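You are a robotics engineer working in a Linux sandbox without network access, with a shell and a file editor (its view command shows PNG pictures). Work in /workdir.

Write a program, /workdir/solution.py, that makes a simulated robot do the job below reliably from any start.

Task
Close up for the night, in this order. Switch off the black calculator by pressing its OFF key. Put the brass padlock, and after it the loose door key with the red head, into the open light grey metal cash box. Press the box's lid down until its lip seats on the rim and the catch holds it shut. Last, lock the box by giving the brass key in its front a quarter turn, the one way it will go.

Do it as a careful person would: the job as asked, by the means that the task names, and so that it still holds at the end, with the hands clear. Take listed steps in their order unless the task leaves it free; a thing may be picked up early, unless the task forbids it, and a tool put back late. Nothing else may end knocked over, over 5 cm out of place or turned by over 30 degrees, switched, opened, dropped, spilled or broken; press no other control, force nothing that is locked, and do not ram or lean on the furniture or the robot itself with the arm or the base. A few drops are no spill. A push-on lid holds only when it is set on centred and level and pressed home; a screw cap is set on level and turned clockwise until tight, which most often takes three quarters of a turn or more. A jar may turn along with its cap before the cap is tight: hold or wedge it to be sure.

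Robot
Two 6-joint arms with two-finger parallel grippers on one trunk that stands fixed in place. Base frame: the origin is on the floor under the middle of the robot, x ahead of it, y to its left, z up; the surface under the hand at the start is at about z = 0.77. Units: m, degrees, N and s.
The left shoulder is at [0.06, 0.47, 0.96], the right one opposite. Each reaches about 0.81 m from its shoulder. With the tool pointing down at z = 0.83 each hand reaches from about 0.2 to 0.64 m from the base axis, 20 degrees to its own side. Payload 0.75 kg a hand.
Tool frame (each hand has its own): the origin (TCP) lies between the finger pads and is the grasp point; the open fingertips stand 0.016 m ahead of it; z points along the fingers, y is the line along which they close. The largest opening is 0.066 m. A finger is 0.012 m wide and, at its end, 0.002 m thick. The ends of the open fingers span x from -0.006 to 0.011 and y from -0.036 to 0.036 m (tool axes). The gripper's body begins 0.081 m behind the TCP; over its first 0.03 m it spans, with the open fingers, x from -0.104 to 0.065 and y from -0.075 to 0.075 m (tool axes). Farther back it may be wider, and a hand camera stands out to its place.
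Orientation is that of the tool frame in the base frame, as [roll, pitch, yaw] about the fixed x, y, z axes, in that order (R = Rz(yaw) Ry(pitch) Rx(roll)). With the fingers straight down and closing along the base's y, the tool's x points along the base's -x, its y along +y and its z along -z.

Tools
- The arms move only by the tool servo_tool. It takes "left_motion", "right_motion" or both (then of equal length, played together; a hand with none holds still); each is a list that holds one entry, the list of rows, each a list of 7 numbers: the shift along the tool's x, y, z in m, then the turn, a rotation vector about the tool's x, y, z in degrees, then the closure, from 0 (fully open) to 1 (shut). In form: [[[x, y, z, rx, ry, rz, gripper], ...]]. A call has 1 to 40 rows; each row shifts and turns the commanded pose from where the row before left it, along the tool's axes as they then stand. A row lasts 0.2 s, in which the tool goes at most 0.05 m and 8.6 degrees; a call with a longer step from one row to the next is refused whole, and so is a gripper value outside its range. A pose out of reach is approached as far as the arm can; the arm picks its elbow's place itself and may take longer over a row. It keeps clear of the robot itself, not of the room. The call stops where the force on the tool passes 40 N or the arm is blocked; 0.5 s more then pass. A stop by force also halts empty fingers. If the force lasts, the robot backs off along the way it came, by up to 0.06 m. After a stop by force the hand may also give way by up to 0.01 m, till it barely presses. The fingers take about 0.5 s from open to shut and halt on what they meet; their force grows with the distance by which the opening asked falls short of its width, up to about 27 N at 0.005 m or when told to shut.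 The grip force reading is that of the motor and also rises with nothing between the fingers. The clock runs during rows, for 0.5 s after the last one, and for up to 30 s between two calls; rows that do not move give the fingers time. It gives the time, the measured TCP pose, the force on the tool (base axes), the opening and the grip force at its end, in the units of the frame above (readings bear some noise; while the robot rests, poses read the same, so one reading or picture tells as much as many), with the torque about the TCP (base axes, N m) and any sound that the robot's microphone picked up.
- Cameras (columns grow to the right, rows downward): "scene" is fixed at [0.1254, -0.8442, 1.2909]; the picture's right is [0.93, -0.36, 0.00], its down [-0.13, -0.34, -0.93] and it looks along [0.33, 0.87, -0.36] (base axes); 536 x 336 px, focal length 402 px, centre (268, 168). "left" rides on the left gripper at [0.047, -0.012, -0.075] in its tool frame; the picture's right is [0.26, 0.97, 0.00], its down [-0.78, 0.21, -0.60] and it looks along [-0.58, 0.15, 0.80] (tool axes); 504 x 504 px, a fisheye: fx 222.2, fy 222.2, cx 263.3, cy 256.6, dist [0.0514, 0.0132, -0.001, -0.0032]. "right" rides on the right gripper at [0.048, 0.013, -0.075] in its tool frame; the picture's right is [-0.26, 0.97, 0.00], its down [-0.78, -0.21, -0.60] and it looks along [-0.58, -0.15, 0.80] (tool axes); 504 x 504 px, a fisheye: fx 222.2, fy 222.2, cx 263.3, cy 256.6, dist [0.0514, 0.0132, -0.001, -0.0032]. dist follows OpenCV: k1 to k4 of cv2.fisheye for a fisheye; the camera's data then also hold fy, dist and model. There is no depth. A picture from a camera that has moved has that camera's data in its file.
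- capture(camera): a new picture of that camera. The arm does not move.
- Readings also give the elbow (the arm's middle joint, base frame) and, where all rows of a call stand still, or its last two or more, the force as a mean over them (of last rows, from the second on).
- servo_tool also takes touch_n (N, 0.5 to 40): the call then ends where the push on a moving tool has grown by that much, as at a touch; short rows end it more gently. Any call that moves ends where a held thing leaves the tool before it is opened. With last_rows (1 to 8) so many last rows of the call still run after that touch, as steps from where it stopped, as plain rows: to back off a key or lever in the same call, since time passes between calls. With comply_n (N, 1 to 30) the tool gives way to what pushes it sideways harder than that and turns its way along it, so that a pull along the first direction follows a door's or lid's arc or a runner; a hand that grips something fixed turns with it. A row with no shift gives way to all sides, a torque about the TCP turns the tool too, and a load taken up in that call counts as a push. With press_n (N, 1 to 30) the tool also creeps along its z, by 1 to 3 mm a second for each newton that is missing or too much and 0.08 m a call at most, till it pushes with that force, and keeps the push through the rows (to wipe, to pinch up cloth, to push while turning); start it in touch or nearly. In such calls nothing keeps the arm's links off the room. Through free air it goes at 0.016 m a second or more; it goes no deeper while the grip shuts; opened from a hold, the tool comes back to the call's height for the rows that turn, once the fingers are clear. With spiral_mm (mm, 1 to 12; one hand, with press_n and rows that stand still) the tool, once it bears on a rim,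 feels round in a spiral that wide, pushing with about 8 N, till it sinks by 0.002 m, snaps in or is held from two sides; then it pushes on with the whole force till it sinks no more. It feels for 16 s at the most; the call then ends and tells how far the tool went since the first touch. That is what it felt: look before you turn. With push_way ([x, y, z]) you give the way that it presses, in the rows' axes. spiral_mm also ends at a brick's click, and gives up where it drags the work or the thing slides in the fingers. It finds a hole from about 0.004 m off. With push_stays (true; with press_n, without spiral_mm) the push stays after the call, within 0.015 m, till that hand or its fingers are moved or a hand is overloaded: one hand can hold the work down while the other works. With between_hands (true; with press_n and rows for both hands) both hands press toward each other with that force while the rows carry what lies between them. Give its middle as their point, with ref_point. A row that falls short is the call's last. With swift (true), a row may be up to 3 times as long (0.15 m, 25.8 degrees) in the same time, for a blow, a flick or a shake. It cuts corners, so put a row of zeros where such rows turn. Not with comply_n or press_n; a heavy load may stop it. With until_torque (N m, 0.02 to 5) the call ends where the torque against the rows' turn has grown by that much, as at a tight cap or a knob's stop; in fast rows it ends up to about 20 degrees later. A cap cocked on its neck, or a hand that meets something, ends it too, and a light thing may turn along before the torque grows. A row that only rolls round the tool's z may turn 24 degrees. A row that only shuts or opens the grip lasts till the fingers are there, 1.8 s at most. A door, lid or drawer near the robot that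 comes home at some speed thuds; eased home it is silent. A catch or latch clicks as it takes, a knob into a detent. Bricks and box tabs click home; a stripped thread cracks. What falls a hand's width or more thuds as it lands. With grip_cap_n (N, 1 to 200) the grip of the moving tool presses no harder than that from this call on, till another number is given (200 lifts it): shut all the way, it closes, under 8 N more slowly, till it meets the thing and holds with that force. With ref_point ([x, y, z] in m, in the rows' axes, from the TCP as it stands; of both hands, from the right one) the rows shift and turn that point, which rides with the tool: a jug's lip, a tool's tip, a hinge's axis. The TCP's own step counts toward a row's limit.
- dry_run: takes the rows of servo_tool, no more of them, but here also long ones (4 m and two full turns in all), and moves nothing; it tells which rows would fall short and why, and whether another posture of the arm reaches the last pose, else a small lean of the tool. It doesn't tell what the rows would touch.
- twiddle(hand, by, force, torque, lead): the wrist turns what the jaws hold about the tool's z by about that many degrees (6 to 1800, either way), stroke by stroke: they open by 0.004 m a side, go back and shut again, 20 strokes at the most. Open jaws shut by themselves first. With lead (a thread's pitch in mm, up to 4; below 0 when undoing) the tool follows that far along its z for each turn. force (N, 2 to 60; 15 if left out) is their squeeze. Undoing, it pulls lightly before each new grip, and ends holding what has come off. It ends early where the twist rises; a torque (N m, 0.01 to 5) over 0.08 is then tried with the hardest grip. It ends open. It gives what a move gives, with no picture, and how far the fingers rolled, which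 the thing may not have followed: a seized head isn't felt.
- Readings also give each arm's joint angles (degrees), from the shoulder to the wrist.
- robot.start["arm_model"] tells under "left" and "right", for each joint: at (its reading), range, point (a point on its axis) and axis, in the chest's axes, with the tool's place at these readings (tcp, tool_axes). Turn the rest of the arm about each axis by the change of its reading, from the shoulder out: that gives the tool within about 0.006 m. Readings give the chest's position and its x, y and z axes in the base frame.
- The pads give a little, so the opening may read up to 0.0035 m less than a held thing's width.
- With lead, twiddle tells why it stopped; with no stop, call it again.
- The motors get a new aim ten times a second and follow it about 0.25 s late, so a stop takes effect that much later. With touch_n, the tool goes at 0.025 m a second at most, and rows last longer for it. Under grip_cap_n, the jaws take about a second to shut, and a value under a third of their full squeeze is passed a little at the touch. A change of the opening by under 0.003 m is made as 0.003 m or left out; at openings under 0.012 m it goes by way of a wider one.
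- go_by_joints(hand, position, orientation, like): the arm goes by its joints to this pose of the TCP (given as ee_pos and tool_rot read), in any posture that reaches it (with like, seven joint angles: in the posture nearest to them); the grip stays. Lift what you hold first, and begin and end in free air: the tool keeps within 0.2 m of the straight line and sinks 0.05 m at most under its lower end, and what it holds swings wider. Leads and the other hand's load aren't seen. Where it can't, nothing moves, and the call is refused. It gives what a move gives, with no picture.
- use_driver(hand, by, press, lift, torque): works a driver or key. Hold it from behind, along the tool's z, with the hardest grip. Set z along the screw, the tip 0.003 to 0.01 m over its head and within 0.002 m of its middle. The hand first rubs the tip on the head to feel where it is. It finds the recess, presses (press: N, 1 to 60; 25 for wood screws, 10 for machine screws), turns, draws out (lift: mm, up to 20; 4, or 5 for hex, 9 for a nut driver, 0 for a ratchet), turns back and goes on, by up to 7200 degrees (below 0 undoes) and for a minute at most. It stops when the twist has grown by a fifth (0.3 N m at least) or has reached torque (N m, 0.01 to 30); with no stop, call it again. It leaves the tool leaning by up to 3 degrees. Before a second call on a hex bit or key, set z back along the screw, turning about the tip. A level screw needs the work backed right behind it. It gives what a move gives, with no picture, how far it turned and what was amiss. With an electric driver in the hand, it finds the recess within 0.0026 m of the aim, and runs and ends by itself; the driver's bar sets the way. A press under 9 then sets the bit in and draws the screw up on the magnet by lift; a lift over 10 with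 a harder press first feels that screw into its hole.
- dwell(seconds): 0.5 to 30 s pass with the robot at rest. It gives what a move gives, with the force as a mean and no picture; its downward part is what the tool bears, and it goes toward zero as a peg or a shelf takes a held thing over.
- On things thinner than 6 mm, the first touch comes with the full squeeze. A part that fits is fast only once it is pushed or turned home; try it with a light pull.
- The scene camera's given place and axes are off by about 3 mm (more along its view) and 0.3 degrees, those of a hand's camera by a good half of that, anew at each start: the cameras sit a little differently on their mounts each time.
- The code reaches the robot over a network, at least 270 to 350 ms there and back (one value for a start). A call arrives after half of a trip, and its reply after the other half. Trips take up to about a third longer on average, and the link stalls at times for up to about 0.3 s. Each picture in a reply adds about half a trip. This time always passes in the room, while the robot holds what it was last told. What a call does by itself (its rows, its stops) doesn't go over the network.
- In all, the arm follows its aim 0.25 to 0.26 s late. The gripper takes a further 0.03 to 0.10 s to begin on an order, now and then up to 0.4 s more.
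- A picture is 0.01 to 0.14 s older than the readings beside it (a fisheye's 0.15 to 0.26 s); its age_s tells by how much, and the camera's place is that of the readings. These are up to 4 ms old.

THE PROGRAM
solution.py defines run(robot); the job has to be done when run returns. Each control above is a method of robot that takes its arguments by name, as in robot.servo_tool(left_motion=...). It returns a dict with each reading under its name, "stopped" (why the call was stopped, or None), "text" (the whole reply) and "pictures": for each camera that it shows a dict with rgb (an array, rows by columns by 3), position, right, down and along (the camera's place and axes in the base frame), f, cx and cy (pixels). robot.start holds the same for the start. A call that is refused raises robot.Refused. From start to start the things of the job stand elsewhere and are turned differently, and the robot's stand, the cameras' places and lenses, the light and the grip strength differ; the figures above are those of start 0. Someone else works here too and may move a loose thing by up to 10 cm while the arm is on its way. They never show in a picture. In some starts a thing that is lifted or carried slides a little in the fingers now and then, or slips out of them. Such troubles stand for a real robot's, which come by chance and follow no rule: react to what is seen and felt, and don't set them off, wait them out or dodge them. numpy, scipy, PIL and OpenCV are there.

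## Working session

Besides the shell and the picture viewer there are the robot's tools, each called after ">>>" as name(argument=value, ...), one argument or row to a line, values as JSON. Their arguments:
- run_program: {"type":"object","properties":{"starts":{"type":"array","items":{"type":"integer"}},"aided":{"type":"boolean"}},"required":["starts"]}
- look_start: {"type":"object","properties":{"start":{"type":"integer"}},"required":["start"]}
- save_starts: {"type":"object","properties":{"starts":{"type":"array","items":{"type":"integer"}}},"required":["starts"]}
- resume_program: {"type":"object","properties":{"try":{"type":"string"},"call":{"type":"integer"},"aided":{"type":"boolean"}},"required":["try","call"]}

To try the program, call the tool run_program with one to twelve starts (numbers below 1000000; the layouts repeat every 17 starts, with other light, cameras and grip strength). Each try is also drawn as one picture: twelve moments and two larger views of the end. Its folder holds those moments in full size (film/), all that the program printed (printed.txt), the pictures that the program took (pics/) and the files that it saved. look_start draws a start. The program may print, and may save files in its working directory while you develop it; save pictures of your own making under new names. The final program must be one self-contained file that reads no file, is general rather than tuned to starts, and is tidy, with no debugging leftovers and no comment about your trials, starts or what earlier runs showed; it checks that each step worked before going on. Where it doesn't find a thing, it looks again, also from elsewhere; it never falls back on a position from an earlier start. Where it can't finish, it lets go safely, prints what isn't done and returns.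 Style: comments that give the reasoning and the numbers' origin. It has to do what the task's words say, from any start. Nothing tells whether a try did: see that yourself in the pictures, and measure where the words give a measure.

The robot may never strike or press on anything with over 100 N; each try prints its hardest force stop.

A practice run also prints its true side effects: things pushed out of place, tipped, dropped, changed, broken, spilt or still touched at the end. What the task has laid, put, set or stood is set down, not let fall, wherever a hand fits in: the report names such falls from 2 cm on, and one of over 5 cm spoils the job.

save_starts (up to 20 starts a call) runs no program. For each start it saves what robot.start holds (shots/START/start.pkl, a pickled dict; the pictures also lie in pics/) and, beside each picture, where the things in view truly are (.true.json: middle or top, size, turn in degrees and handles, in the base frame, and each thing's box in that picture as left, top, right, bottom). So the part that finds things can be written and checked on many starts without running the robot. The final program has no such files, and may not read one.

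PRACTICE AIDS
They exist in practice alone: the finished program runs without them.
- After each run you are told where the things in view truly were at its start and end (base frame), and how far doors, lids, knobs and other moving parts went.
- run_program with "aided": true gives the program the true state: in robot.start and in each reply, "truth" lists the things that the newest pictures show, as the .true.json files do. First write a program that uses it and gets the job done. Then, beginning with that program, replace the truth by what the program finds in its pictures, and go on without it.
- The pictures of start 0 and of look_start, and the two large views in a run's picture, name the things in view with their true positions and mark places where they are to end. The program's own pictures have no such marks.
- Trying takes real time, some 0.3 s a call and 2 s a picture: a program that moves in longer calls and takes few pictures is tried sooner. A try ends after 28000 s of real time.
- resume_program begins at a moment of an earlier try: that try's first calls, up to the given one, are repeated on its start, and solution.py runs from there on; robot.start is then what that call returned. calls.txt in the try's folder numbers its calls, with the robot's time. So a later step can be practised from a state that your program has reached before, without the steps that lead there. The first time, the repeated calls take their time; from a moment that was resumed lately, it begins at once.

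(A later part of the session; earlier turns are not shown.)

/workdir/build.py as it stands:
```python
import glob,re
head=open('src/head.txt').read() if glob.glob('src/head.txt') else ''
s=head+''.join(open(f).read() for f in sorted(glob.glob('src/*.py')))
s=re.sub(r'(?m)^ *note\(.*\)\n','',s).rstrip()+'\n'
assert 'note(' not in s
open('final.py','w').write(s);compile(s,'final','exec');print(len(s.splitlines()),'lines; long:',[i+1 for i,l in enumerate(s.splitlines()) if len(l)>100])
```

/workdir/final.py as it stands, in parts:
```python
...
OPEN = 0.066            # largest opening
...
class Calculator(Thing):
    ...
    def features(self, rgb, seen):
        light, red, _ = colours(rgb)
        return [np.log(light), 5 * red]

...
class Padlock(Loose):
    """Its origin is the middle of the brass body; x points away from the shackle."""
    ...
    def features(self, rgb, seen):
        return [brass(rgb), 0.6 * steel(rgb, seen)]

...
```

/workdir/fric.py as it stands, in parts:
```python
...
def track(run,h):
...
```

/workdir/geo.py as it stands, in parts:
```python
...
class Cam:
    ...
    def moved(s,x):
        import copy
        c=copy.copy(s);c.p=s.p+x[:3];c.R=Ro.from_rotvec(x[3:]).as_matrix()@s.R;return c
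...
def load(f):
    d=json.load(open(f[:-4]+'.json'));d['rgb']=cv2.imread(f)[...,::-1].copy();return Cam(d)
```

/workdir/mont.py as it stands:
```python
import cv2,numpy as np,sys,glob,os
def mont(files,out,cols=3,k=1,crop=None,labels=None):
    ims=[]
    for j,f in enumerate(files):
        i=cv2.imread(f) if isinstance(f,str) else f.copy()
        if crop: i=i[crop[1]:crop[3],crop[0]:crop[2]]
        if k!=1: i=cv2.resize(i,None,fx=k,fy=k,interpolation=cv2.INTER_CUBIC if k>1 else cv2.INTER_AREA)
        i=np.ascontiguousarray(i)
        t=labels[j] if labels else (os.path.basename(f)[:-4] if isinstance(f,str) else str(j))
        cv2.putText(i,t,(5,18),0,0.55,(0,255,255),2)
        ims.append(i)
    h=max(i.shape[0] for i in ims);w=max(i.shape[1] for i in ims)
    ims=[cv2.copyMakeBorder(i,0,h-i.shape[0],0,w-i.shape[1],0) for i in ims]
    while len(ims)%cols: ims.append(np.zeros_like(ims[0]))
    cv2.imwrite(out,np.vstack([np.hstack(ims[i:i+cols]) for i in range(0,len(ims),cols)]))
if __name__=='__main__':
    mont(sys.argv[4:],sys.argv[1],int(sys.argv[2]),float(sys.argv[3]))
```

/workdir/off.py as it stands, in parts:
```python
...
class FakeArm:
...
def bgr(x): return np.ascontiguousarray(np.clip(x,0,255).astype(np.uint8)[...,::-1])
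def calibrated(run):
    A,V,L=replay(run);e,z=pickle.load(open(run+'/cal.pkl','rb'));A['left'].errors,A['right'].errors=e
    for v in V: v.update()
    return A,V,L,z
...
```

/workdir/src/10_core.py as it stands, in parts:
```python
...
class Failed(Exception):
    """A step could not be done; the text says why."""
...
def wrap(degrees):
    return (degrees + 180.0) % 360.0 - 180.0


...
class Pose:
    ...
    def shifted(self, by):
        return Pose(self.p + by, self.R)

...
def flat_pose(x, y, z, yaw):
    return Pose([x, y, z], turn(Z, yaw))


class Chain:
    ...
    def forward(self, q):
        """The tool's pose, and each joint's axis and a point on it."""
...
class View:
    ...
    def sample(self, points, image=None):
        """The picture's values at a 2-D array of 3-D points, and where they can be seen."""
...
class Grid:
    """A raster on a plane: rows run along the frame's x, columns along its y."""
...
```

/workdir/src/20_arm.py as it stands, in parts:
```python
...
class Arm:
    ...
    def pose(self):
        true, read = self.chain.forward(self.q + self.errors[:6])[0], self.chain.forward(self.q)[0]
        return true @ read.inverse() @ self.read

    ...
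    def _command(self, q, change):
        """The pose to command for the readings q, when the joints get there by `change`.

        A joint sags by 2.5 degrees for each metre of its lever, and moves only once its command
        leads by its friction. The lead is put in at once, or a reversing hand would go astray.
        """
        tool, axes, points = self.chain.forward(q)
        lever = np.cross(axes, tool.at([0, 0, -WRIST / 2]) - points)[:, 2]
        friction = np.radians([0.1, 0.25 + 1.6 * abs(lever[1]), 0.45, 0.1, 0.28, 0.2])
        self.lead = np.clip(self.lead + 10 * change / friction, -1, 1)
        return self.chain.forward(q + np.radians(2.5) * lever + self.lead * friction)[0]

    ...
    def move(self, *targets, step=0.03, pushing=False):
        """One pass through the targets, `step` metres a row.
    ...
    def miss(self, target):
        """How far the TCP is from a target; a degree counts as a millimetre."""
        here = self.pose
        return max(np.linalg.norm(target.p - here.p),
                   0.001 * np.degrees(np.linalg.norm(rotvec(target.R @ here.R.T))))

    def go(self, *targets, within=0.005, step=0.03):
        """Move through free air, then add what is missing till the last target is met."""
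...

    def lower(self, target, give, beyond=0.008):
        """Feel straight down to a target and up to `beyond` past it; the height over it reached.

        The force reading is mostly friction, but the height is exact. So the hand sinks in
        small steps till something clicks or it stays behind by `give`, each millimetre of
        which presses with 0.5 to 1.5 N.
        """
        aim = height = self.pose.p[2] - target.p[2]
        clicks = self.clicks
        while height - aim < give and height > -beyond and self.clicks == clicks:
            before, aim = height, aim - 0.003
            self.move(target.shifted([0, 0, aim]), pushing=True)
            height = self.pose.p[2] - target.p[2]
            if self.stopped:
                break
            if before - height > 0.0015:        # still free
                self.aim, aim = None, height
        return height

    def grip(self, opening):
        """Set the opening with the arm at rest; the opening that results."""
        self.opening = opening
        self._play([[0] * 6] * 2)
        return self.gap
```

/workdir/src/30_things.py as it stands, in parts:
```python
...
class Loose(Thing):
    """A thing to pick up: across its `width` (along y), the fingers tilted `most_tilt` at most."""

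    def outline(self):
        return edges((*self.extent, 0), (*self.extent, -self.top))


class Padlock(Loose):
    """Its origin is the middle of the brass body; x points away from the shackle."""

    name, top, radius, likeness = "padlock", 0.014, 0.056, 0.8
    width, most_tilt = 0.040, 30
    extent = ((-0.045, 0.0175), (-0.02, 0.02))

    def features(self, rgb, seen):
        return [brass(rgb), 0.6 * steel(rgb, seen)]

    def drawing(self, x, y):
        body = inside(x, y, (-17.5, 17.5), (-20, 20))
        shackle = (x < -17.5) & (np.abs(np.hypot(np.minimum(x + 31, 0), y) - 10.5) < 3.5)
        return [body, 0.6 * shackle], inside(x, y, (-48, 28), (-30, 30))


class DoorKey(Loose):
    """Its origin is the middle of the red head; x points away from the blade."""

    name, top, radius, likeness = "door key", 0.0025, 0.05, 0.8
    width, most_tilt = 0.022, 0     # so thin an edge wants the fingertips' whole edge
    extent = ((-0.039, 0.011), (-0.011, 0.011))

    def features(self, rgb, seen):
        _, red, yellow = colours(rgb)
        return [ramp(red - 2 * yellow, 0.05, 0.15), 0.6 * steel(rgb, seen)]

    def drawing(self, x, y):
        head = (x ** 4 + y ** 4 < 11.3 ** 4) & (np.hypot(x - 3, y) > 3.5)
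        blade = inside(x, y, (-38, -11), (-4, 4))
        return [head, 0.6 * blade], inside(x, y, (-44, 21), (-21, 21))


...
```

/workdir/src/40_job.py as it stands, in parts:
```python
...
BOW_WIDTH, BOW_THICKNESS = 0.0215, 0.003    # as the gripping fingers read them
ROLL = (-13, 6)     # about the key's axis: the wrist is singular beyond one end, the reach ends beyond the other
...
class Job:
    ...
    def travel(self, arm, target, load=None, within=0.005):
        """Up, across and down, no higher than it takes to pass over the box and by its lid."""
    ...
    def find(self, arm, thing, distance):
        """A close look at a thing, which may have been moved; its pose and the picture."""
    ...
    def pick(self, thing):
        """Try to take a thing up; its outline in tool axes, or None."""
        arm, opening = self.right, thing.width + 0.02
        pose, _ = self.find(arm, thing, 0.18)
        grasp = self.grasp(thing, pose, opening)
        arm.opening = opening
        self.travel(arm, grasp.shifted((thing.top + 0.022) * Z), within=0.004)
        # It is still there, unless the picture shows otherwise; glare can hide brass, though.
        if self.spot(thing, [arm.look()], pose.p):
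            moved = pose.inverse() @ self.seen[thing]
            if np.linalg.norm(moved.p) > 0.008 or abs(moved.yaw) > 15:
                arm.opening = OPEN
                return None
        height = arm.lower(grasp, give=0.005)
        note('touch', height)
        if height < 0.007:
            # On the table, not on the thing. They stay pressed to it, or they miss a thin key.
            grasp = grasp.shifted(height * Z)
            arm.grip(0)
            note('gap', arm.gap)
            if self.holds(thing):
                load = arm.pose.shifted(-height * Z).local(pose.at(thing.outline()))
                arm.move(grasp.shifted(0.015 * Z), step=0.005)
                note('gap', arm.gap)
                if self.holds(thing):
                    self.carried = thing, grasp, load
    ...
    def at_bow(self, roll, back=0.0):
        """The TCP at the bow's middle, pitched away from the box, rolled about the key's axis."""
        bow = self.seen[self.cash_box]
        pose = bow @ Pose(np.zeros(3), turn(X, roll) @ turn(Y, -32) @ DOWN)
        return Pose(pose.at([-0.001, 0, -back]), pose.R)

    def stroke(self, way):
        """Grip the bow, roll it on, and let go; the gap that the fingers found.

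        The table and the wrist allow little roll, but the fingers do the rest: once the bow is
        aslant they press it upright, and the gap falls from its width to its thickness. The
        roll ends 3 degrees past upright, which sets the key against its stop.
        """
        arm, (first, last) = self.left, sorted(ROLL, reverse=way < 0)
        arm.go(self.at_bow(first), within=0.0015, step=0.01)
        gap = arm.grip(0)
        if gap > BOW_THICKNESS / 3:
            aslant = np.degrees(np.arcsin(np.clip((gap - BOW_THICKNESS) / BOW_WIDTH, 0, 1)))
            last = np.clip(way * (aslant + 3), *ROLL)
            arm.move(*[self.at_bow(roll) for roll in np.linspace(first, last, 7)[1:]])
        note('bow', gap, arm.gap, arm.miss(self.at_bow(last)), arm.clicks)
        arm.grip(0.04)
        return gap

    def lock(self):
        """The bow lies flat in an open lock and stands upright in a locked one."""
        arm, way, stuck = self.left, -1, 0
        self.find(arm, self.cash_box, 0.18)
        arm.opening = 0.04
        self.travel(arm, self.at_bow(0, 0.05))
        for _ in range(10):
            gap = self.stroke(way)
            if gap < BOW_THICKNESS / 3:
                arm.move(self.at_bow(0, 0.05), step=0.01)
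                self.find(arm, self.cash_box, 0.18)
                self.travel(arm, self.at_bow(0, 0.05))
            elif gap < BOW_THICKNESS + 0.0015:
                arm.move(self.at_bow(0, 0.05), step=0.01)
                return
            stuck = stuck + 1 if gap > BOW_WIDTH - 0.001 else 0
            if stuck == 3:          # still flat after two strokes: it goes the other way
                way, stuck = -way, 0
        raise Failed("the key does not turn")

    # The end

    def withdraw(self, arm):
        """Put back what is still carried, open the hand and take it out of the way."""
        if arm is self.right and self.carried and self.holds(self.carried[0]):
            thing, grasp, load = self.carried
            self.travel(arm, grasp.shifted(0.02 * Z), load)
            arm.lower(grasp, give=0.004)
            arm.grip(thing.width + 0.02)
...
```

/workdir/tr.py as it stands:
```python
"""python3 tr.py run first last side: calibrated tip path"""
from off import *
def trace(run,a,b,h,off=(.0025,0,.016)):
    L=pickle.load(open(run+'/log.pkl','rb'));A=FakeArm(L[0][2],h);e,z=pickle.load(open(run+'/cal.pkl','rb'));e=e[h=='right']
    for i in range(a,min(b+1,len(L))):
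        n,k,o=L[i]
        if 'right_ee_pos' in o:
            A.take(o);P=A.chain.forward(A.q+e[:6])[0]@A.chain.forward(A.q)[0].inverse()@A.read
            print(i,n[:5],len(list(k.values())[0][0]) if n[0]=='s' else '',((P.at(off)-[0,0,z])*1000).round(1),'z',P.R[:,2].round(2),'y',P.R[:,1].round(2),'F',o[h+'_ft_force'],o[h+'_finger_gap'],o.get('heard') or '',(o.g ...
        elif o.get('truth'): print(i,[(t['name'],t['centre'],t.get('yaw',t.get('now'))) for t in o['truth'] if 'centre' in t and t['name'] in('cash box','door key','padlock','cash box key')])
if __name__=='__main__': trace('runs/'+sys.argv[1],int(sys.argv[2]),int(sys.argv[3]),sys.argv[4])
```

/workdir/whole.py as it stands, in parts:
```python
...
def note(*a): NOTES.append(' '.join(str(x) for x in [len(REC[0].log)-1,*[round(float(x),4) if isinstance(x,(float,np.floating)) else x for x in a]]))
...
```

```bash
cd /workdir; for s in 35 36 37 40; do echo "== $s"; cat runs/014_start$s/notes.txt | cut -c1-110 | paste -sd'|' ; done; python3 tr.py 014_start37 165 185 left
```

```text
== 35
29 cash box 0.893 [0.3897 0.1278 0.8066] 0.0|29 calculator 0.7473 [ 0.667  -0.118   0.7901] 10.0|32 calculator 0.7792 [ 0.6675 -0.1185  0.7901] 10.0|35 calculator 0.7423 [ 0.6661 -0.12    0.7901] 10.0|42 EVENT click |43 EVENT click |46 calculator 0.7892 [ 0.6666 -0.1185  0.7901] 10.0|49 cash box 0.8593 [0.389  0.1272 0.8066] 0.0|49 padlock 0.9157 [ 0.3604 -0.1884  0.7861] -158.5|52 padlock 0.9274 [ 0.3602 -0.188   0.7861] -67.0|55 padlock 0.9092 [ 0.3612 -0.1902  0.7861] 111.5|58 cash box 0.9071 [0.389  0.1278 0.8066] 0.0|61 padlock 0.9339 [ 0.3596 -0.1878  0.7861] -68.5|64 padlock 0.9147 [ 0.3608 -0.19    0.7861] -68.5|77 touch -0.0004|78 gap 0.0393|79 gap 0.0393|79 berth 0.0065 0.006 [ 0.02   -0.07    0.0154] [ 0.3468  0.4007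 -0.848 ]|81 gap 0.0393|90 touch -0.0048 0.0393|96 in box 0.8837 [ 0.0158 -0.0722  0.019 ]|99 cash box 0.8996 [0.389  0.1278 0.8066] 0.0|99 door key 0.9124 [ 0.4563 -0.0743  0.7746] 87.0|102 door key 0.9531 [ 0.4698 -0.0642  0.7746] 90.0|106 door key 0.9496 [ 0.4699 -0.0641  0.7746] 91.5|116 touch -0.0023|117 gap 0.0218|118 gap 0.0218|118 berth 0.0108 0.0142 [-0.03   -0.03    0.0271] [ 0.3086  0.4308 -0.848 ]|120 gap 0.0218|127 touch -0.008 0.0218|133 in box 0.8422 [-0.0313 -0.0293  0.0075]|137 cash box 0.8924 [0.3924 0.1258 0.8066] 0.0|143 EVENT click |147 cash box 0.907 [0.3924 0.1338 0.8066] -4.5|166 lid -0.0044 1|169 cash box 0.9164 [0.3964 0.1298 0.8066] -4.5|174 bow 0.0216 0.0216 0.001 1|178 bow 0.0188 0.0055 0.0028 1|183 bow 0.0027 0.0029 0.0014 1
== 36
29 cash box 0.893 [0.3878 0.0697 0.8073] -3.0|29 calculator 0.7908 [ 0.6639 -0.182   0.7908] 10.0|32 calculator 0.7882 [ 0.6645 -0.1825  0.7908] 10.0|35 calculator 0.7577 [ 0.665  -0.1819  0.7908] 10.0|43 EVENT click |44 EVENT click |47 calculator 0.8001 [ 0.6645 -0.1825  0.7908] 10.0|50 cash box 0.9041 [0.3892 0.0683 0.8073] -1.5|50 padlock 0.9206 [ 0.3567 -0.0983  0.7868] 28.5|53 padlock 0.9357 [ 0.3565 -0.0985  0.7868] 28.5|56 padlock 0.9343 [ 0.3569 -0.0981  0.7868] 28.5|70 touch 0.001|71 gap 0.0394|72 gap 0.0394|72 berth 0.0168 0.008 [0.03 0.   0.02] [ 0.3867  0.4426 -0.809 ]|74 gap 0.0394|82 touch -0.0051 0.0394|88 in box 0.8602 [ 0.0302 -0.0008  0.019 ]|91 cash box 0.8982 [0.3885 0.069  0.8073] -1.5|91 door key 0.9469 [ 0.4932 -0.1305  0.7753] 23.0|94 door key 0.9605 [ 0.4953 -0.1244  0.7753] 25.5|97 door key 0.9695 [ 0.4954 -0.1249  0.7753] 27.0|106 touch 0.0009|107 gap 0.0218|108 gap 0.0218|108 berth 0.0156 0.0068 [-0.01   -0.07    0.0086] [ 0.1629  0.1789 -0.9703]|110 gap 0.0218|116 touch -0.0004 0.0218|122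 in box 0.8381 [-0.0083 -0.0681  0.0075]|126 cash box 0.893 [0.3885 0.0697 0.8073] -1.0|131 EVENT click |135 cash box 0.9018 [0.3878 0.0737 0.8073] -5.5|152 lid -0.0034 1|155 cash box 0.9058 [0.3898 0.071  0.8073] -5.5|160 bow 0.022 0.0218 0.0019 1|164 bow 0.0029 0.0029 0.0028 1
== 37
29 cash box 0.8964 [0.3834 0.1209 0.8064] -3.0|29 calculator 0.8321 [ 0.657  -0.1311  0.7899] 8.5|32 calculator 0.7754 [ 0.6575 -0.1306  0.7899] 8.5|35 calculator 0.7533 [ 0.6571 -0.1311  0.7899] 8.5|45 EVENT click |46 EVENT click |49 calculator 0.796 [ 0.6576 -0.1307  0.7899] 8.5|52 cash box 0.9105 [0.3854 0.1215 0.8064] -1.5|52 padlock 0.9196 [ 0.3673 -0.1758  0.7859] 157.0|55 padlock 0.922 [ 0.3669 -0.1748  0.7859] 157.0|58 padlock 0.8721 [ 0.3671 -0.1736  0.7859] 157.5|74 touch 0.0004|75 gap 0.0394|76 gap 0.0394|76 berth 0.0079 0.007 [ 0.02   -0.07    0.0152] [ 0.3285  0.3769 -0.866 ]|79 gap 0.0394|86 touch 0.0018 0.0394|92 in box 0.9009 [ 0.0195 -0.0703  0.019 ]|95 cash box 0.9125 [0.3854 0.1222 0.8064] -1.5|95 door key 0.9525 [ 0.4195 -0.0936  0.7744] 58.5|98 door key 0.9596 [ 0.4222 -0.0863  0.7744] 60.0|101 door key 0.9721 [ 0.4217 -0.0868  0.7744] 58.5|111 touch 0.0003|112 gap 0.0218|113 gap 0.0218|113 berth 0.0114 0.0107 [-0.02   -0.04    0.0203] [ 0.3    0.4   -0.866]|115 gap 0.0218|122 touch -0.0013 0.0218|128 in box 0.9181 [-0.0197 -0.039   0.0075]|132 cash box 0.8964 [0.3847 0.1215 0.8064] -1.0|137 EVENT click |141 cash box 0.912 [0.3847 0.1276 0.8064] -5.5|159 lid -0.0025 1|162 cash box 0.9161 [0.3868 0.1262 0.8064] -6.0|170 bow 0.0218 0.0218 0.0017 1|174 bow 0.001 0.001 0.0189 1
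== 40
29 cash box 0.9026 [ 0.3834 -0.0322  0.8059] -4.5|29 calculator 0.8183 [ 0.662  -0.292   0.7894] 8.5|32 calculator 0.8083 [ 0.6625 -0.2925  0.7894] 8.5|35 calculator 0.791 [ 0.662  -0.2921  0.7894] 8.5|39 EVENT click, click |40 EVENT click |43 calculator 0.8192 [ 0.6625 -0.2926  0.7894] 8.5|46 cash box 0.8862 [ 0.3927 -0.0355  0.8059] -1.0|46 padlock 0.9396 [ 0.4236 -0.3283  0.7854] 130.0|49 padlock 0.944 [ 0.4234 -0.3279  0.7854] 130.0|52 padlock 0.9258 [ 0.4238 -0.3269  0.7854] 130.0|66 touch -0.0002|67 gap 0.0395|68 gap 0.0395|68 berth 0.0153 0.0028 [ 0.02   -0.03    0.0083] [ 0.1048  0.0916 -0.9903]|70 gap 0.0395|76 touch -0.0001 0.0395|82 in box 0.8982 [ 0.0204 -0.0286  0.019 ]|85 cash box 0.8792 [ 0.392  -0.0355  0.8059] -1.0|85 door key 0.9622 [ 0.4657 -0.2455  0.7739] 151.5|88 door key 0.9774 [ 0.4672 -0.2428  0.7739] 153.0|91 door key 0.9643 [ 0.4673 -0.2421  0.7739] 154.5|101 touch 0.0001|102 gap 0.0218|103 gap 0.0218|103 berth 0.0156 0.0025 [-0.03   0.01   0.007] [ 0.071   0.0767 -0.9945]|106 gap 0.0218|107 touch 0.0155 0.0218|113 in box 0.9171 [-0.0306  0.009   0.0075]|117 cash box 0.8836 [ 0.386  -0.0315  0.8059] -2.5|122 EVENT click |126 cash box 0.8893 [ 0.3853 -0.0269  0.8059] -5.5|140 lid -0.0026 1|143 cash box 0.9011 [ 0.386  -0.0282  0.8059] -8.5|147 bow 0.0215 0.0215 0.0016 1|152 bow 0.0194 0.0192 0.0016 1|161 bow 0.0029 0.0031 0.0067 1
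165 servo 1 [393.6 128.6  17.4] z [ 0.53  0.04 -0.85] y [0.11 0.99 0.11] F [6.0, -11.9, -9.6] 0.04  
166 servo 1 [393.8 128.9  19.8] z [ 0.53  0.04 -0.84] y [0.09 0.99 0.1 ] F [0.6, 0.6, -7.5] 0.04  
167 servo 1 [395.  124.9  21.6] z [ 0.54  0.03 -0.84] y [0.11 0.99 0.1 ] F [-1.7, 3.3, -2.2] 0.04  
168 servo 1 [393.1 128.   20. ] z [ 0.54  0.03 -0.84] y [0.1  0.99 0.11] F [2.3, -2.6, 3.1] 0.04  
169 servo 2 [392.7 128.4  19.5] z [ 0.54  0.04 -0.84] y [0.11 0.99 0.11] F [1.8, -1.3, 4.3] 0.0218  
170 servo 6 [393.3 120.6  20.1] z [ 0.5  -0.25 -0.83] y [ 0.1   0.97 -0.23] F [5.4, -10.7, -8.3] 0.0218  
171 servo 2 [393.8 120.5  22. ] z [ 0.51 -0.25 -0.82] y [ 0.1   0.97 -0.23] F [8.8, -10.2, -8.3] 0.0397  
172 servo 4 [395.5 126.3  22.1] z [ 0.54  0.03 -0.84] y [0.11 0.99 0.11] F [-5.6, 11.2, 3.5] 0.0397  
173 servo 1 [393.3 127.6  19.7] z [ 0.54  0.04 -0.84] y [0.1  0.99 0.11] F [2.1, -3.4, 4.7] 0.0397  
174 servo 2 [391.7 129.7  15.1] z [ 0.53  0.04 -0.85] y [0.1  0.99 0.1 ] F [0.5, -0.1, -0.3] 0.001  
175 servo 2 [391.7 130.   14.8] z [ 0.53  0.04 -0.85] y [0.1  0.99 0.1 ] F [0.7, 0.4, 1.4] 0.04  
176 servo 6 [369.8 126.2  67.2] z [ 0.53 -0.06 -0.84] y [0.11 0.99 0.  ] F [6.8, -12.3, -6.6] 0.04  
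177 servo 2 [369.5 126.2  67.3] z [ 0.53 -0.06 -0.84] y [0.11 0.99 0.  ] F [6.6, -11.1, -7.0] 0.04  
178 servo 2 [369.3 126.4  67.4] z [ 0.53 -0.06 -0.84] y [0.11 0.99 0.  ] F [7.0, -10.2, -6.9] 0.04  
179 servo 4 [368.8 126.3  67.5] z [ 0.53 -0.06 -0.84] y [0.11 0.99 0.  ] F [5.8, -9.7, -7.0] 0.04  
180 servo 2 [368.7 126.2  67.6] z [ 0.53 -0.06 -0.84] y [0.11 0.99 0.  ] F [4.5, -8.9, -6.3] 0.04  
181 servo 2 [368.6 126.3  67.7] z [ 0.53 -0.06 -0.84] y [0.12 0.99 0.  ] F [4.7, -5.3, -6.2] 0.048  
182 servo 2 [369.2 125.1  98.7] z [ 0.54 -0.06 -0.84] y [0.11 0.99 0.  ] F [0.1, 0.0, -9.2] 0.048  
183 servo 12 [327.1 360.2 264.3] z [ 0.01  0.   -1.  ] y [0. 1. 0.] F [2.0, -2.5, -7.2] 0.048  
184 servo 2 [327.4 360.7 265.7] z [ 0.01 -0.   -1.  ] y [ 0.  1. -0.] F [5.0, -3.5, -2.6] 0.0659  
```

```bash
cd /workdir; cat > t_pad.py <<'E'
from off import *
run=sys.argv[1];calls=[int(c) for c in sys.argv[2].split(',')];c=[float(x) for x in sys.argv[3].split(',')]
A,V,L,z=calibrated('runs/'+run);ims=[];P=Padlock()
for v in V:
    if v.call in calls:
        g=Grid(flat_pose(c[0],c[1],z+.014,0),(-.065,.065),(-.065,.065),.0005)
        rgb,seen=v.sample(g.points);f=P.features(rgb,seen)
        ims.append(np.vstack([bgr(rgb),bgr(np.dstack([f[0]*255,f[1]*400,~seen*100]))]))
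cv2.imwrite('v/pad.png',np.hstack(ims))
E
python3 t_pad.py 014_start35 17,20,52,55,61,64 .36,-.188; python3 tr.py 014_start40 103 110 right;  python3 tr.py 014_start40 144 163 left; python3 tr.py 014_start35 64 80 right
```

```text
103 servo 5 [ 467.5 -244.7   13.3] z [-0.01 -0.01 -1.  ] y [ 0.46  0.89 -0.01] F [-3.1, -1.7, -8.3] 0.0218  
104 servo 12 [468.  -25.3  78.9] z [ 0.07  0.08 -0.99] y [-0.31  0.95  0.05] F [-22.6, -25.8, -2.8] 0.0218  
105 servo 5 [468.4 -30.   18.9] z [ 0.06  0.07 -1.  ] y [-0.3   0.95  0.05] F [-15.3, -15.3, 2.8] 0.0218  
106 servo 1 [471.7 -25.5  20.9] z [ 0.08  0.08 -0.99] y [-0.3   0.95  0.06] F [-13.3, -16.2, 1.3] 0.0218  
107 servo 1 [471.9 -25.7  22.5] z [ 0.08  0.08 -0.99] y [-0.3   0.95  0.05] F [4.0, 2.6, 3.6] 0.0218  
108 servo 1 [470.8 -27.   23.4] z [ 0.08  0.08 -0.99] y [-0.3   0.95  0.05] F [3.8, 3.7, -7.2] 0.0218  
109 servo 2 [470.6 -25.8  26.6] z [ 0.07  0.08 -0.99] y [-0.3   0.95  0.05] F [-6.2, -5.7, -7.3] 0.0299  
110 servo 6 [469.6 -30.1  83.9] z [ 0.07  0.07 -1.  ] y [-0.29  0.96  0.05] F [-3.1, -3.3, -8.8] 0.0299  
144 servo 12 [365.4 -27.3  65.5] z [ 0.52 -0.08 -0.85] y [ 0.14  0.99 -0.01] F [0.0, -2.6, 5.3] 0.0398  
145 servo 6 [393.9 -27.   20.5] z [ 0.54  0.01 -0.84] y [0.15 0.98 0.11] F [-8.8, 20.0, 3.5] 0.0398  
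146 servo 2 [394.7 -27.2  20. ] z [ 0.54  0.01 -0.84] y [0.15 0.98 0.11] F [-3.0, 4.8, 3.7] 0.0215  
147 servo 6 [394.2 -31.9  20.1] z [ 0.5  -0.26 -0.83] y [ 0.15  0.96 -0.22] F [8.0, -17.4, -5.8] 0.0215  
148 servo 2 [393.5 -32.1  20.1] z [ 0.49 -0.27 -0.83] y [ 0.14  0.96 -0.23] F [7.3, -14.9, -7.9] 0.0395  
149 servo 4 [393.9 -28.6  22.4] z [ 0.54  0.01 -0.84] y [0.15 0.98 0.1 ] F [-8.7, 18.9, 3.3] 0.0395  
150 servo 1 [393.4 -28.2  20.7] z [ 0.54  0.01 -0.84] y [0.15 0.98 0.1 ] F [-5.8, 14.2, 4.6] 0.0395  
151 servo 2 [393.5 -27.6  18.7] z [ 0.54  0.01 -0.84] y [0.14 0.98 0.11] F [-3.0, 7.5, 3.1] 0.0194  
152 servo 6 [393.2 -32.7  19. ] z [ 0.5  -0.26 -0.83] y [ 0.16  0.96 -0.21] F [8.9, -19.6, -8.5] 0.0192  
153 servo 2 [392.2 -32.7  18.6] z [ 0.49 -0.27 -0.83] y [ 0.15  0.96 -0.22] F [6.1, -13.7, -9.5] 0.0402  
154 servo 4 [394.9 -27.9  23.5] z [ 0.54  0.01 -0.84] y [0.14 0.99 0.1 ] F [-7.3, 19.9, 2.6] 0.0402  
155 servo 1 [394.3 -30.8  22.6] z [ 0.54 -0.   -0.84] y [0.15 0.98 0.09] F [-1.6, 2.4, 3.4] 0.0402  
156 servo 1 [391.4 -23.8  15.3] z [ 0.53  0.03 -0.85] y [0.15 0.98 0.12] F [1.6, -2.2, 3.1] 0.0402  
157 servo 1 [392.6 -29.4  19.2] z [ 0.54  0.01 -0.84] y [0.15 0.98 0.1 ] F [-1.6, 3.4, -3.5] 0.0402  
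158 servo 1 [392.1 -27.7  17.6] z [ 0.53  0.01 -0.85] y [0.15 0.98 0.11] F [10.0, -22.3, -8.4] 0.0402  
159 servo 1 [394.  -28.3  21.8] z [ 0.54  0.01 -0.84] y [0.15 0.98 0.1 ] F [1.0, -1.0, -8.3] 0.0402  
160 servo 2 [397.1 -28.   26. ] z [ 0.54  0.01 -0.84] y [0.13 0.99 0.09] F [4.9, -9.7, -1.6] 0.0029  
161 servo 6 [396.9 -28.8  25.7] z [ 0.53 -0.12 -0.84] y [ 0.15  0.99 -0.05] F [8.3, -16.0, 0.2] 0.0031  
162 servo 2 [393.1 -31.4  24.1] z [ 0.52 -0.13 -0.84] y [ 0.16  0.99 -0.06] F [3.8, -7.9, -4.5] 0.04  
163 servo 5 [365.2 -24.   54.9] z [ 0.52 -0.06 -0.85] y [0.16 0.99 0.02] F [7.1, -15.3, -7.2] 0.04  
64 [('padlock', [0.351, -0.185, 0.779], 21.0), ('door key', [0.452, -0.098, 0.772], -95.0), ('cash box key', [0.393, 0.12, 0.804], 90.0), ('cash box', [0.5, 0.12, 0.798], -90.0)]
65 servo 1 [ 359.6 -187.6   32.8] z [-0.18  0.47 -0.87] y [-0.93 -0.37 -0.  ] F [-10.0, -7.0, 4.6] 0.0599  
66 servo 1 [ 360.5 -187.5   31.4] z [-0.18  0.47 -0.87] y [-0.93 -0.37 -0.  ] F [-2.0, -2.1, 5.3] 0.0599  
67 servo 1 [ 359.5 -188.    27.9] z [-0.18  0.46 -0.87] y [-0.93 -0.37 -0.  ] F [3.2, 0.7, 4.0] 0.0599  
68 servo 1 [ 359.4 -188.9   24.6] z [-0.18  0.46 -0.87] y [-0.93 -0.37  0.  ] F [4.5, 3.1, 5.6] 0.0599  
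69 servo 1 [ 357.9 -188.3   19.9] z [-0.19  0.46 -0.87] y [-0.93 -0.36  0.01] F [-6.0, -5.2, 5.1] 0.0599  
70 servo 1 [ 362.4 -186.3   17.6] z [-0.17  0.47 -0.87] y [-0.93 -0.37 -0.01] F [-8.8, -6.1, 4.6] 0.0599  
71 servo 1 [ 360.1 -187.1   15.1] z [-0.18  0.47 -0.87] y [-0.93 -0.37 -0.  ] F [2.4, 3.0, 3.9] 0.0599  
72 servo 1 [ 357.9 -188.9   12. ] z [-0.19  0.46 -0.87] y [-0.93 -0.36  0.  ] F [4.1, 2.4, 5.0] 0.0599  
73 servo 1 [ 360.  -187.7    9.3] z [-0.18  0.47 -0.87] y [-0.93 -0.37 -0.  ] F [-11.1, -7.0, 4.6] 0.0599  
74 servo 1 [ 360.4 -187.1    6.4] z [-0.18  0.47 -0.86] y [-0.93 -0.37 -0.  ] F [-7.8, -4.6, 5.0] 0.0599  
75 servo 1 [ 358.9 -188.5    2.8] z [-0.18  0.47 -0.87] y [-0.93 -0.37 -0.  ] F [4.4, 1.0, 4.5] 0.0599  
76 servo 1 [ 360.4 -186.4    2.5] z [-0.18  0.47 -0.87] y [-0.93 -0.37 -0.  ] F [-12.2, -9.1, 10.0] 0.0601  
77 servo 1 [ 361.4 -185.5    2.4] z [-0.18  0.47 -0.87] y [-0.93 -0.36 -0.  ] F [-12.1, -10.2, 15.4] 0.0601  
78 servo 2 [ 361.6 -183.8    2.6] z [-0.18  0.47 -0.86] y [-0.93 -0.36 -0.01] F [-9.8, -6.7, 15.5] 0.0393  
79 servo 5 [ 358.5 -186.1   14.4] z [-0.19  0.46 -0.87] y [-0.93 -0.37  0.01] F [-2.8, -0.6, -9.8] 0.0393  
80 servo 14 [515.8  55.8  85. ] z [ 0.35  0.4  -0.85] y [-0.93  0.25 -0.27] F [-21.2, -27.6, -2.3] 0.0393  
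```

View /workdir/v/pad.png

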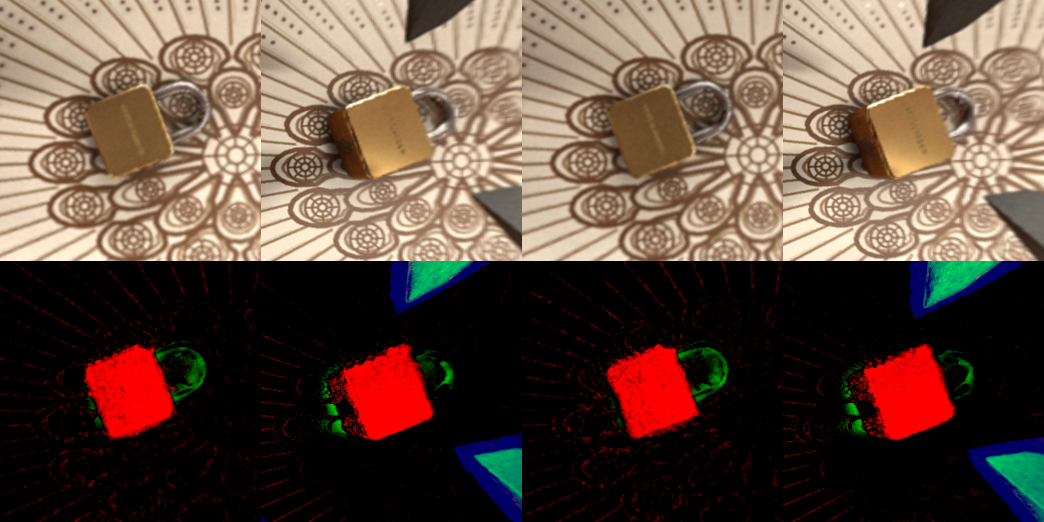

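```bash
cd /workdir; cat fric.py; python3 - <<'E'
import pickle,glob,numpy as np
for r in sorted(glob.glob('runs/014*')):
    L=pickle.load(open(r+'/log.pkl','rb'));g=[]
    for n,k,o in L:
        if n=='servo_tool':
            h='left' if 'left_motion' in k else 'right'
            if k[h+'_motion'][0][-1][6]==1 and o[h+'_finger_gap']<.002: g.append(o[h+'_finger_gap'])
    print(r,sorted(set(g)))
E
```

```text
from off import *
def track(run,h):
    L=pickle.load(open(run+'/log.pkl','rb'));a=FakeArm(L[0][2],h);a.take(L[0][2]);cmd=a.read;q=a.q.copy();out=[]
    for n,k,o in L[1:]:
        if n!='servo_tool' or h+'_motion' not in k: continue
        last=q.copy();prev=q.copy()
        for row in k[h+'_motion'][0]:
            cmd=cmd@Pose(row[:3],rot(np.radians(row[3:6])));prev=q;q=a.chain.inverse(cmd,q)
        q0=a.q.copy();a.take(o)
        _,axes,pts=a.chain.forward(a.q);J=np.vstack([np.cross(axes,a.read.p-pts).T,axes.T])
        tau=J.T@np.r_[o[h+'_ft_force'],o[h+'_torque']]
        w=a.read.at([0,0,-.2]);F=np.array(o[h+'_ft_force']);M=np.array(o[h+'_torque'])
        tw=np.cross(axes,w-pts)@F;tt=np.cross(axes,a.read.p-pts)@F;tm=axes@M
        g=np.cross(axes,a.read.p-pts)@Z;gw=np.cross(axes,w-pts)@Z;ge=np.cross(axes,pts[2]-pts)@Z
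        out.append(dict(tw=tw,tt=tt,tm=tm,g=g,gw=gw,ge=ge,e=np.degrees(q-a.q),dq=np.degrees(a.q-q0),dc=np.degrees(q-last),end=np.degrees(q-prev),tau=tau,q=np.degrees(a.q),fk=(a.chain.forward(a.q)[0].p-a.read.p)*1000))
    return out
runs/014_start35 [0.0]
runs/014_start36 [0.0]
runs/014_start37 [0.0, 0.001]
runs/014_start40 [0.0]
```

```bash
cd /workdir; cat > t_fr.py <<'E'
from fric import *
for run in sorted(glob.glob('runs/014*'))+['runs/011_start17']:
  for h in ('left','right'):
    T=track(run,h);L=pickle.load(open(run+'/log.pkl','rb'));a=FakeArm(L[0][2],h)
    rows=[]
    for t in T:
        q=np.radians(t['q']);tool,axes,points=a.chain.forward(q)
        lever=np.cross(axes,tool.at([0,0,-.1])-points)[:,2]
        fr=np.array([0.1,0.25+1.6*abs(lever[1]),0.45,0.1,0.28,0.2])
        rows.append(np.r_[t['e']-2.5*lever,fr,t['dq'],t['end']])
    R=np.array(rows);s=''
    for j in range(6):
        m=(np.abs(R[:,12+j])>.25)
        up=m&(R[:,18+j]>.02);dn=m&(R[:,18+j]<-.02)
        u,d=np.median(R[up,j]/R[up,6+j]),np.median(R[dn,j]/R[dn,6+j])
        s+='  %5.2f/%5.2f'%(u,d)
    print(run[-7:],h[0],s)
E
python3 t_fr.py
```

```text
start35 l    1.42/-1.20   1.67/-0.41   2.70/ 0.80  -2.16/-4.81   0.49/-2.30   1.75/-0.62
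start35 r    1.27/-3.65   1.07/-0.94   2.81/ 0.59  12.92/11.43   0.73/-1.36  -0.99/-3.01
start36 l    2.93/-0.51   1.79/-0.45   2.09/ 0.50  -0.29/-5.51   0.85/-1.60   0.76/-0.66
start36 r   -0.20/-3.00   1.01/-0.86   1.77/-0.30  10.28/ 9.10   0.85/-1.13  -0.75/-3.58
start37 l    2.53/-1.30   1.73/-0.48   2.18/ 0.33   1.15/-0.60   0.74/-1.03   0.19/-1.00
start37 r   -1.87/-2.31   0.78/-1.17   2.27/ 0.41  11.65/11.29   0.66/-1.57  -2.14/-1.98
start40 l    2.53/-0.69   1.69/-0.59   3.06/ 1.28   0.78/-1.47   0.05/-2.27   1.31/-0.09
start40 r    1.35/-1.35   1.77/-0.57   3.10/ 1.24  -0.48/-2.40  -0.22/-1.49   0.74/-1.34
start17 l    0.78/-1.95   1.70/-0.41   2.38/ 0.45   2.07/-5.75   1.14/-1.74   1.28/-1.20
start17 r   -0.58/-4.95   1.23/-0.90   1.19/-0.70  12.68/10.80   1.60/-0.32  -0.56/-2.27
```

```bash
cd /workdir; python3 - <<'E'
s=open('src/20_arm.py').read()
a=s.index("    def lower(");b=s.index("    def grip(")
s=s[:a]+'''    def lower(self, target, give, beyond=0.008):
        """Feel straight down to a target and up to `beyond` past it; the height over it reached.

        The force reading is mostly friction, but the height is exact. So the hand sinks in
        small steps till something clicks or it stays behind by `give`, each millimetre of
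        which presses with about 1.5 N.
        """
        aim = height = self.pose.p[2] - target.p[2]
        clicks, lag = self.clicks, 0
        while lag < give and height > -beyond and self.clicks == clicks:
            before, aim = height, aim - 0.003
            self.move(target.shifted([0, 0, aim]), pushing=True)
            height = self.pose.p[2] - target.p[2]
            if self.stopped:
                break
            lag += 0.003 - max(before - height, 0)
            if before - height > 0.0015:        # still free
                self.aim, aim, lag = None, height, 0
        return height

'''+s[b:]
s=s.replace("friction = np.radians([0.1, 0.25","friction = np.radians([0.14, 0.25")
open('src/20_arm.py','w').write(s)

s=open('src/30_things.py').read()
s=s.replace('''    """A thing to pick up: across its `width` (along y), the fingers tilted `most_tilt` at most."""''',
'''    """A thing to pick up across its `width`, which runs along y. The fingers are tilted by
    `most_tilt` at most, and aim at `depth` under the table's face."""''')
s=s.replace("width, most_tilt = 0.040, 30\n","width, most_tilt, depth = 0.040, 30, -0.004     # clear of the mat, which they would drag\n")
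s=s.replace("width, most_tilt = 0.022, 0     # so thin an edge wants the fingertips' whole edge\n","width, most_tilt, depth = 0.022, 0, 0.008       # so thin an edge wants tips pressed down flat\n")
open('src/30_things.py','w').write(s)

s=open('src/40_job.py').read()
s=s.replace('''        # It is still there, unless the picture shows otherwise; glare can hide brass, though.
''','''        # It is still there unless the picture shows otherwise. From so low, glare can hide brass
        # and a shadow can pass for the shackle, so whole quarter turns do not count.
''')
s=s.replace("abs(moved.yaw) > 15","abs(wrap(4 * moved.yaw)) / 4 > 15")
s=s.replace("height = arm.lower(grasp, give=0.005)","height = arm.lower(grasp, 0.004, thing.depth)")
s=s.replace('''        if height < 0.007:
            # On the table, not on the thing. They stay pressed to it, or they miss a thin key.
''','''        if height < 0.007:      # beside the thing, not on it
''')
s=s.replace("thing.width + 0.02\n        pose","thing.width + 0.016\n        pose")
a=s.index("    def stroke(");b=s.index("    # The end")
s=s[:a]+'''    def stroke(self, way):
        """Grip the bow, roll it on, and let go; the gap that the fingers found.

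        The table and the wrist allow little roll, but the fingers do the rest: once the bow is
        aslant they press it upright, and the gap falls from its width to its thickness. The
        roll ends 5 degrees past upright, which the pads take up at the key's stop.
        """
        arm, (first, last) = self.left, sorted(ROLL, reverse=way < 0)
        arm.go(self.at_bow(first), within=0.003, step=0.01)
        gap = arm.grip(0)
        aslant = np.degrees(np.arcsin(np.clip((gap - BOW_THICKNESS) / BOW_WIDTH, 0, 1)))
        last = np.clip(way * (aslant + 5), *ROLL)
        arm.move(*[self.at_bow(roll) for roll in np.linspace(first, last, 7)[1:]])
        note('bow', gap, arm.gap, arm.miss(self.at_bow(last)), arm.clicks)
        arm.grip(0.04)
        return gap

    def lock(self):
        """The bow lies flat in an open lock and stands upright in a locked one."""
        arm, way, gaps = self.left, -1, []
        for _ in range(10):
            if not gaps:
                self.find(arm, self.cash_box, 0.18)
                arm.opening = 0.04
                self.travel(arm, self.at_bow(0, 0.05))
            gaps.append(self.stroke(way))
            if max(gaps[-2:]) < 0.0005:                     # the fingers keep missing it
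                arm.move(self.at_bow(0, 0.05), step=0.01)
                arm.opening, gaps = OPEN, []
            elif 0.0005 < gaps[-1] < BOW_THICKNESS + 0.0015:
                arm.move(self.at_bow(0, 0.05), step=0.01)
                return
            elif len(gaps) == 4 and min(gaps) > BOW_WIDTH - 0.001:
                way = -way                                  # still flat: it goes the other way
        raise Failed("the key does not turn")

'''+s[b:]
open('src/40_job.py','w').write(s)
E
cat > chk.py <<'E'
"""python3 chk.py RUNPREFIX: compact digest of notes"""
import sys,glob,re
for r in sorted(glob.glob('runs/%s*'%sys.argv[1]),key=lambda r:int(r.split('start')[1])):
    N=[l.split() for l in open(r+'/notes.txt') if l.strip()];o=[]
    for w in N:
        t=' '.join(w[1:])
        if t.startswith('EVENT'):
            if not re.fullmatch(r'EVENT (click,? ?)+',t): o.append('\n   !!'+w[0]+' '+t+'\n')
            else: o.append('*'*t.count('click'))
        elif t.startswith(('cash box','calculator','padlock','door key')):
            k=2 if t.startswith(('cash','door')) else 1
            o.append({'cas':'B','cal':'C','pad':'P','doo':'K'}[t[:3]]+'%.0f'%(100*float(w[k+1])))
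        elif w[1]=='touch': o.append('t%.0f'%(1000*float(w[2])))
        elif w[1]=='gap': o.append('g%.0f'%(1000*float(w[2])))
        elif w[1]=='berth': o.append('@%s room%.0f drop%.0f'%(w[0],1000*float(w[2]),1000*float(w[3])))
        elif w[1]=='in': o.append('in%.0f'%(100*float(w[3])))
        elif w[1]=='lid': o.append('@%s lid%.0f'%(w[0],1000*float(w[2])))
        elif w[1]=='bow': o.append('bow%.1f'%(1000*float(w[2])))
        else: o.append('['+t[:60]+']')
    print(r[5:],' '.join(o))
E
python3 build.py; python3 chk.py 014
```

```text
1154 lines; long: [763, 964]
014_start35 B89 C75 C78 C74 * * C79 B86 P92 P93 P91 B91 P93 P91 t-0 g39 g39 @79 room6 drop6 g39 t-5 in88 B90 K91 K95 K95 t-2 g22 g22 @118 room11 drop14 g22 t-8 in84 B89 * B91 @166 lid-4 B92 bow21.6 bow18.8 bow2.7
014_start36 B89 C79 C79 C76 * * C80 B90 P92 P94 P93 t1 g39 g39 @72 room17 drop8 g39 t-5 in86 B90 K95 K96 K97 t1 g22 g22 @108 room16 drop7 g22 t-0 in84 B89 * B90 @152 lid-3 B91 bow22.0 bow2.9
014_start37 B90 C83 C78 C75 * * C80 B91 P92 P92 P87 t0 g39 g39 @76 room8 drop7 g39 t2 in90 B91 K95 K96 K97 t0 g22 g22 @113 room11 drop11 g22 t-1 in92 B90 * B91 @159 lid-2 B92 bow21.8 bow1.0
014_start40 B90 C82 C81 C79 ** * C82 B89 P94 P94 P93 t-0 g40 g40 @68 room15 drop3 g40 t-0 in90 B88 K96 K98 K96 t0 g22 g22 @103 room16 drop2 g22 t16 in92 B88 * B89 @140 lid-3 B90 bow21.5 bow19.4 bow2.9
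```

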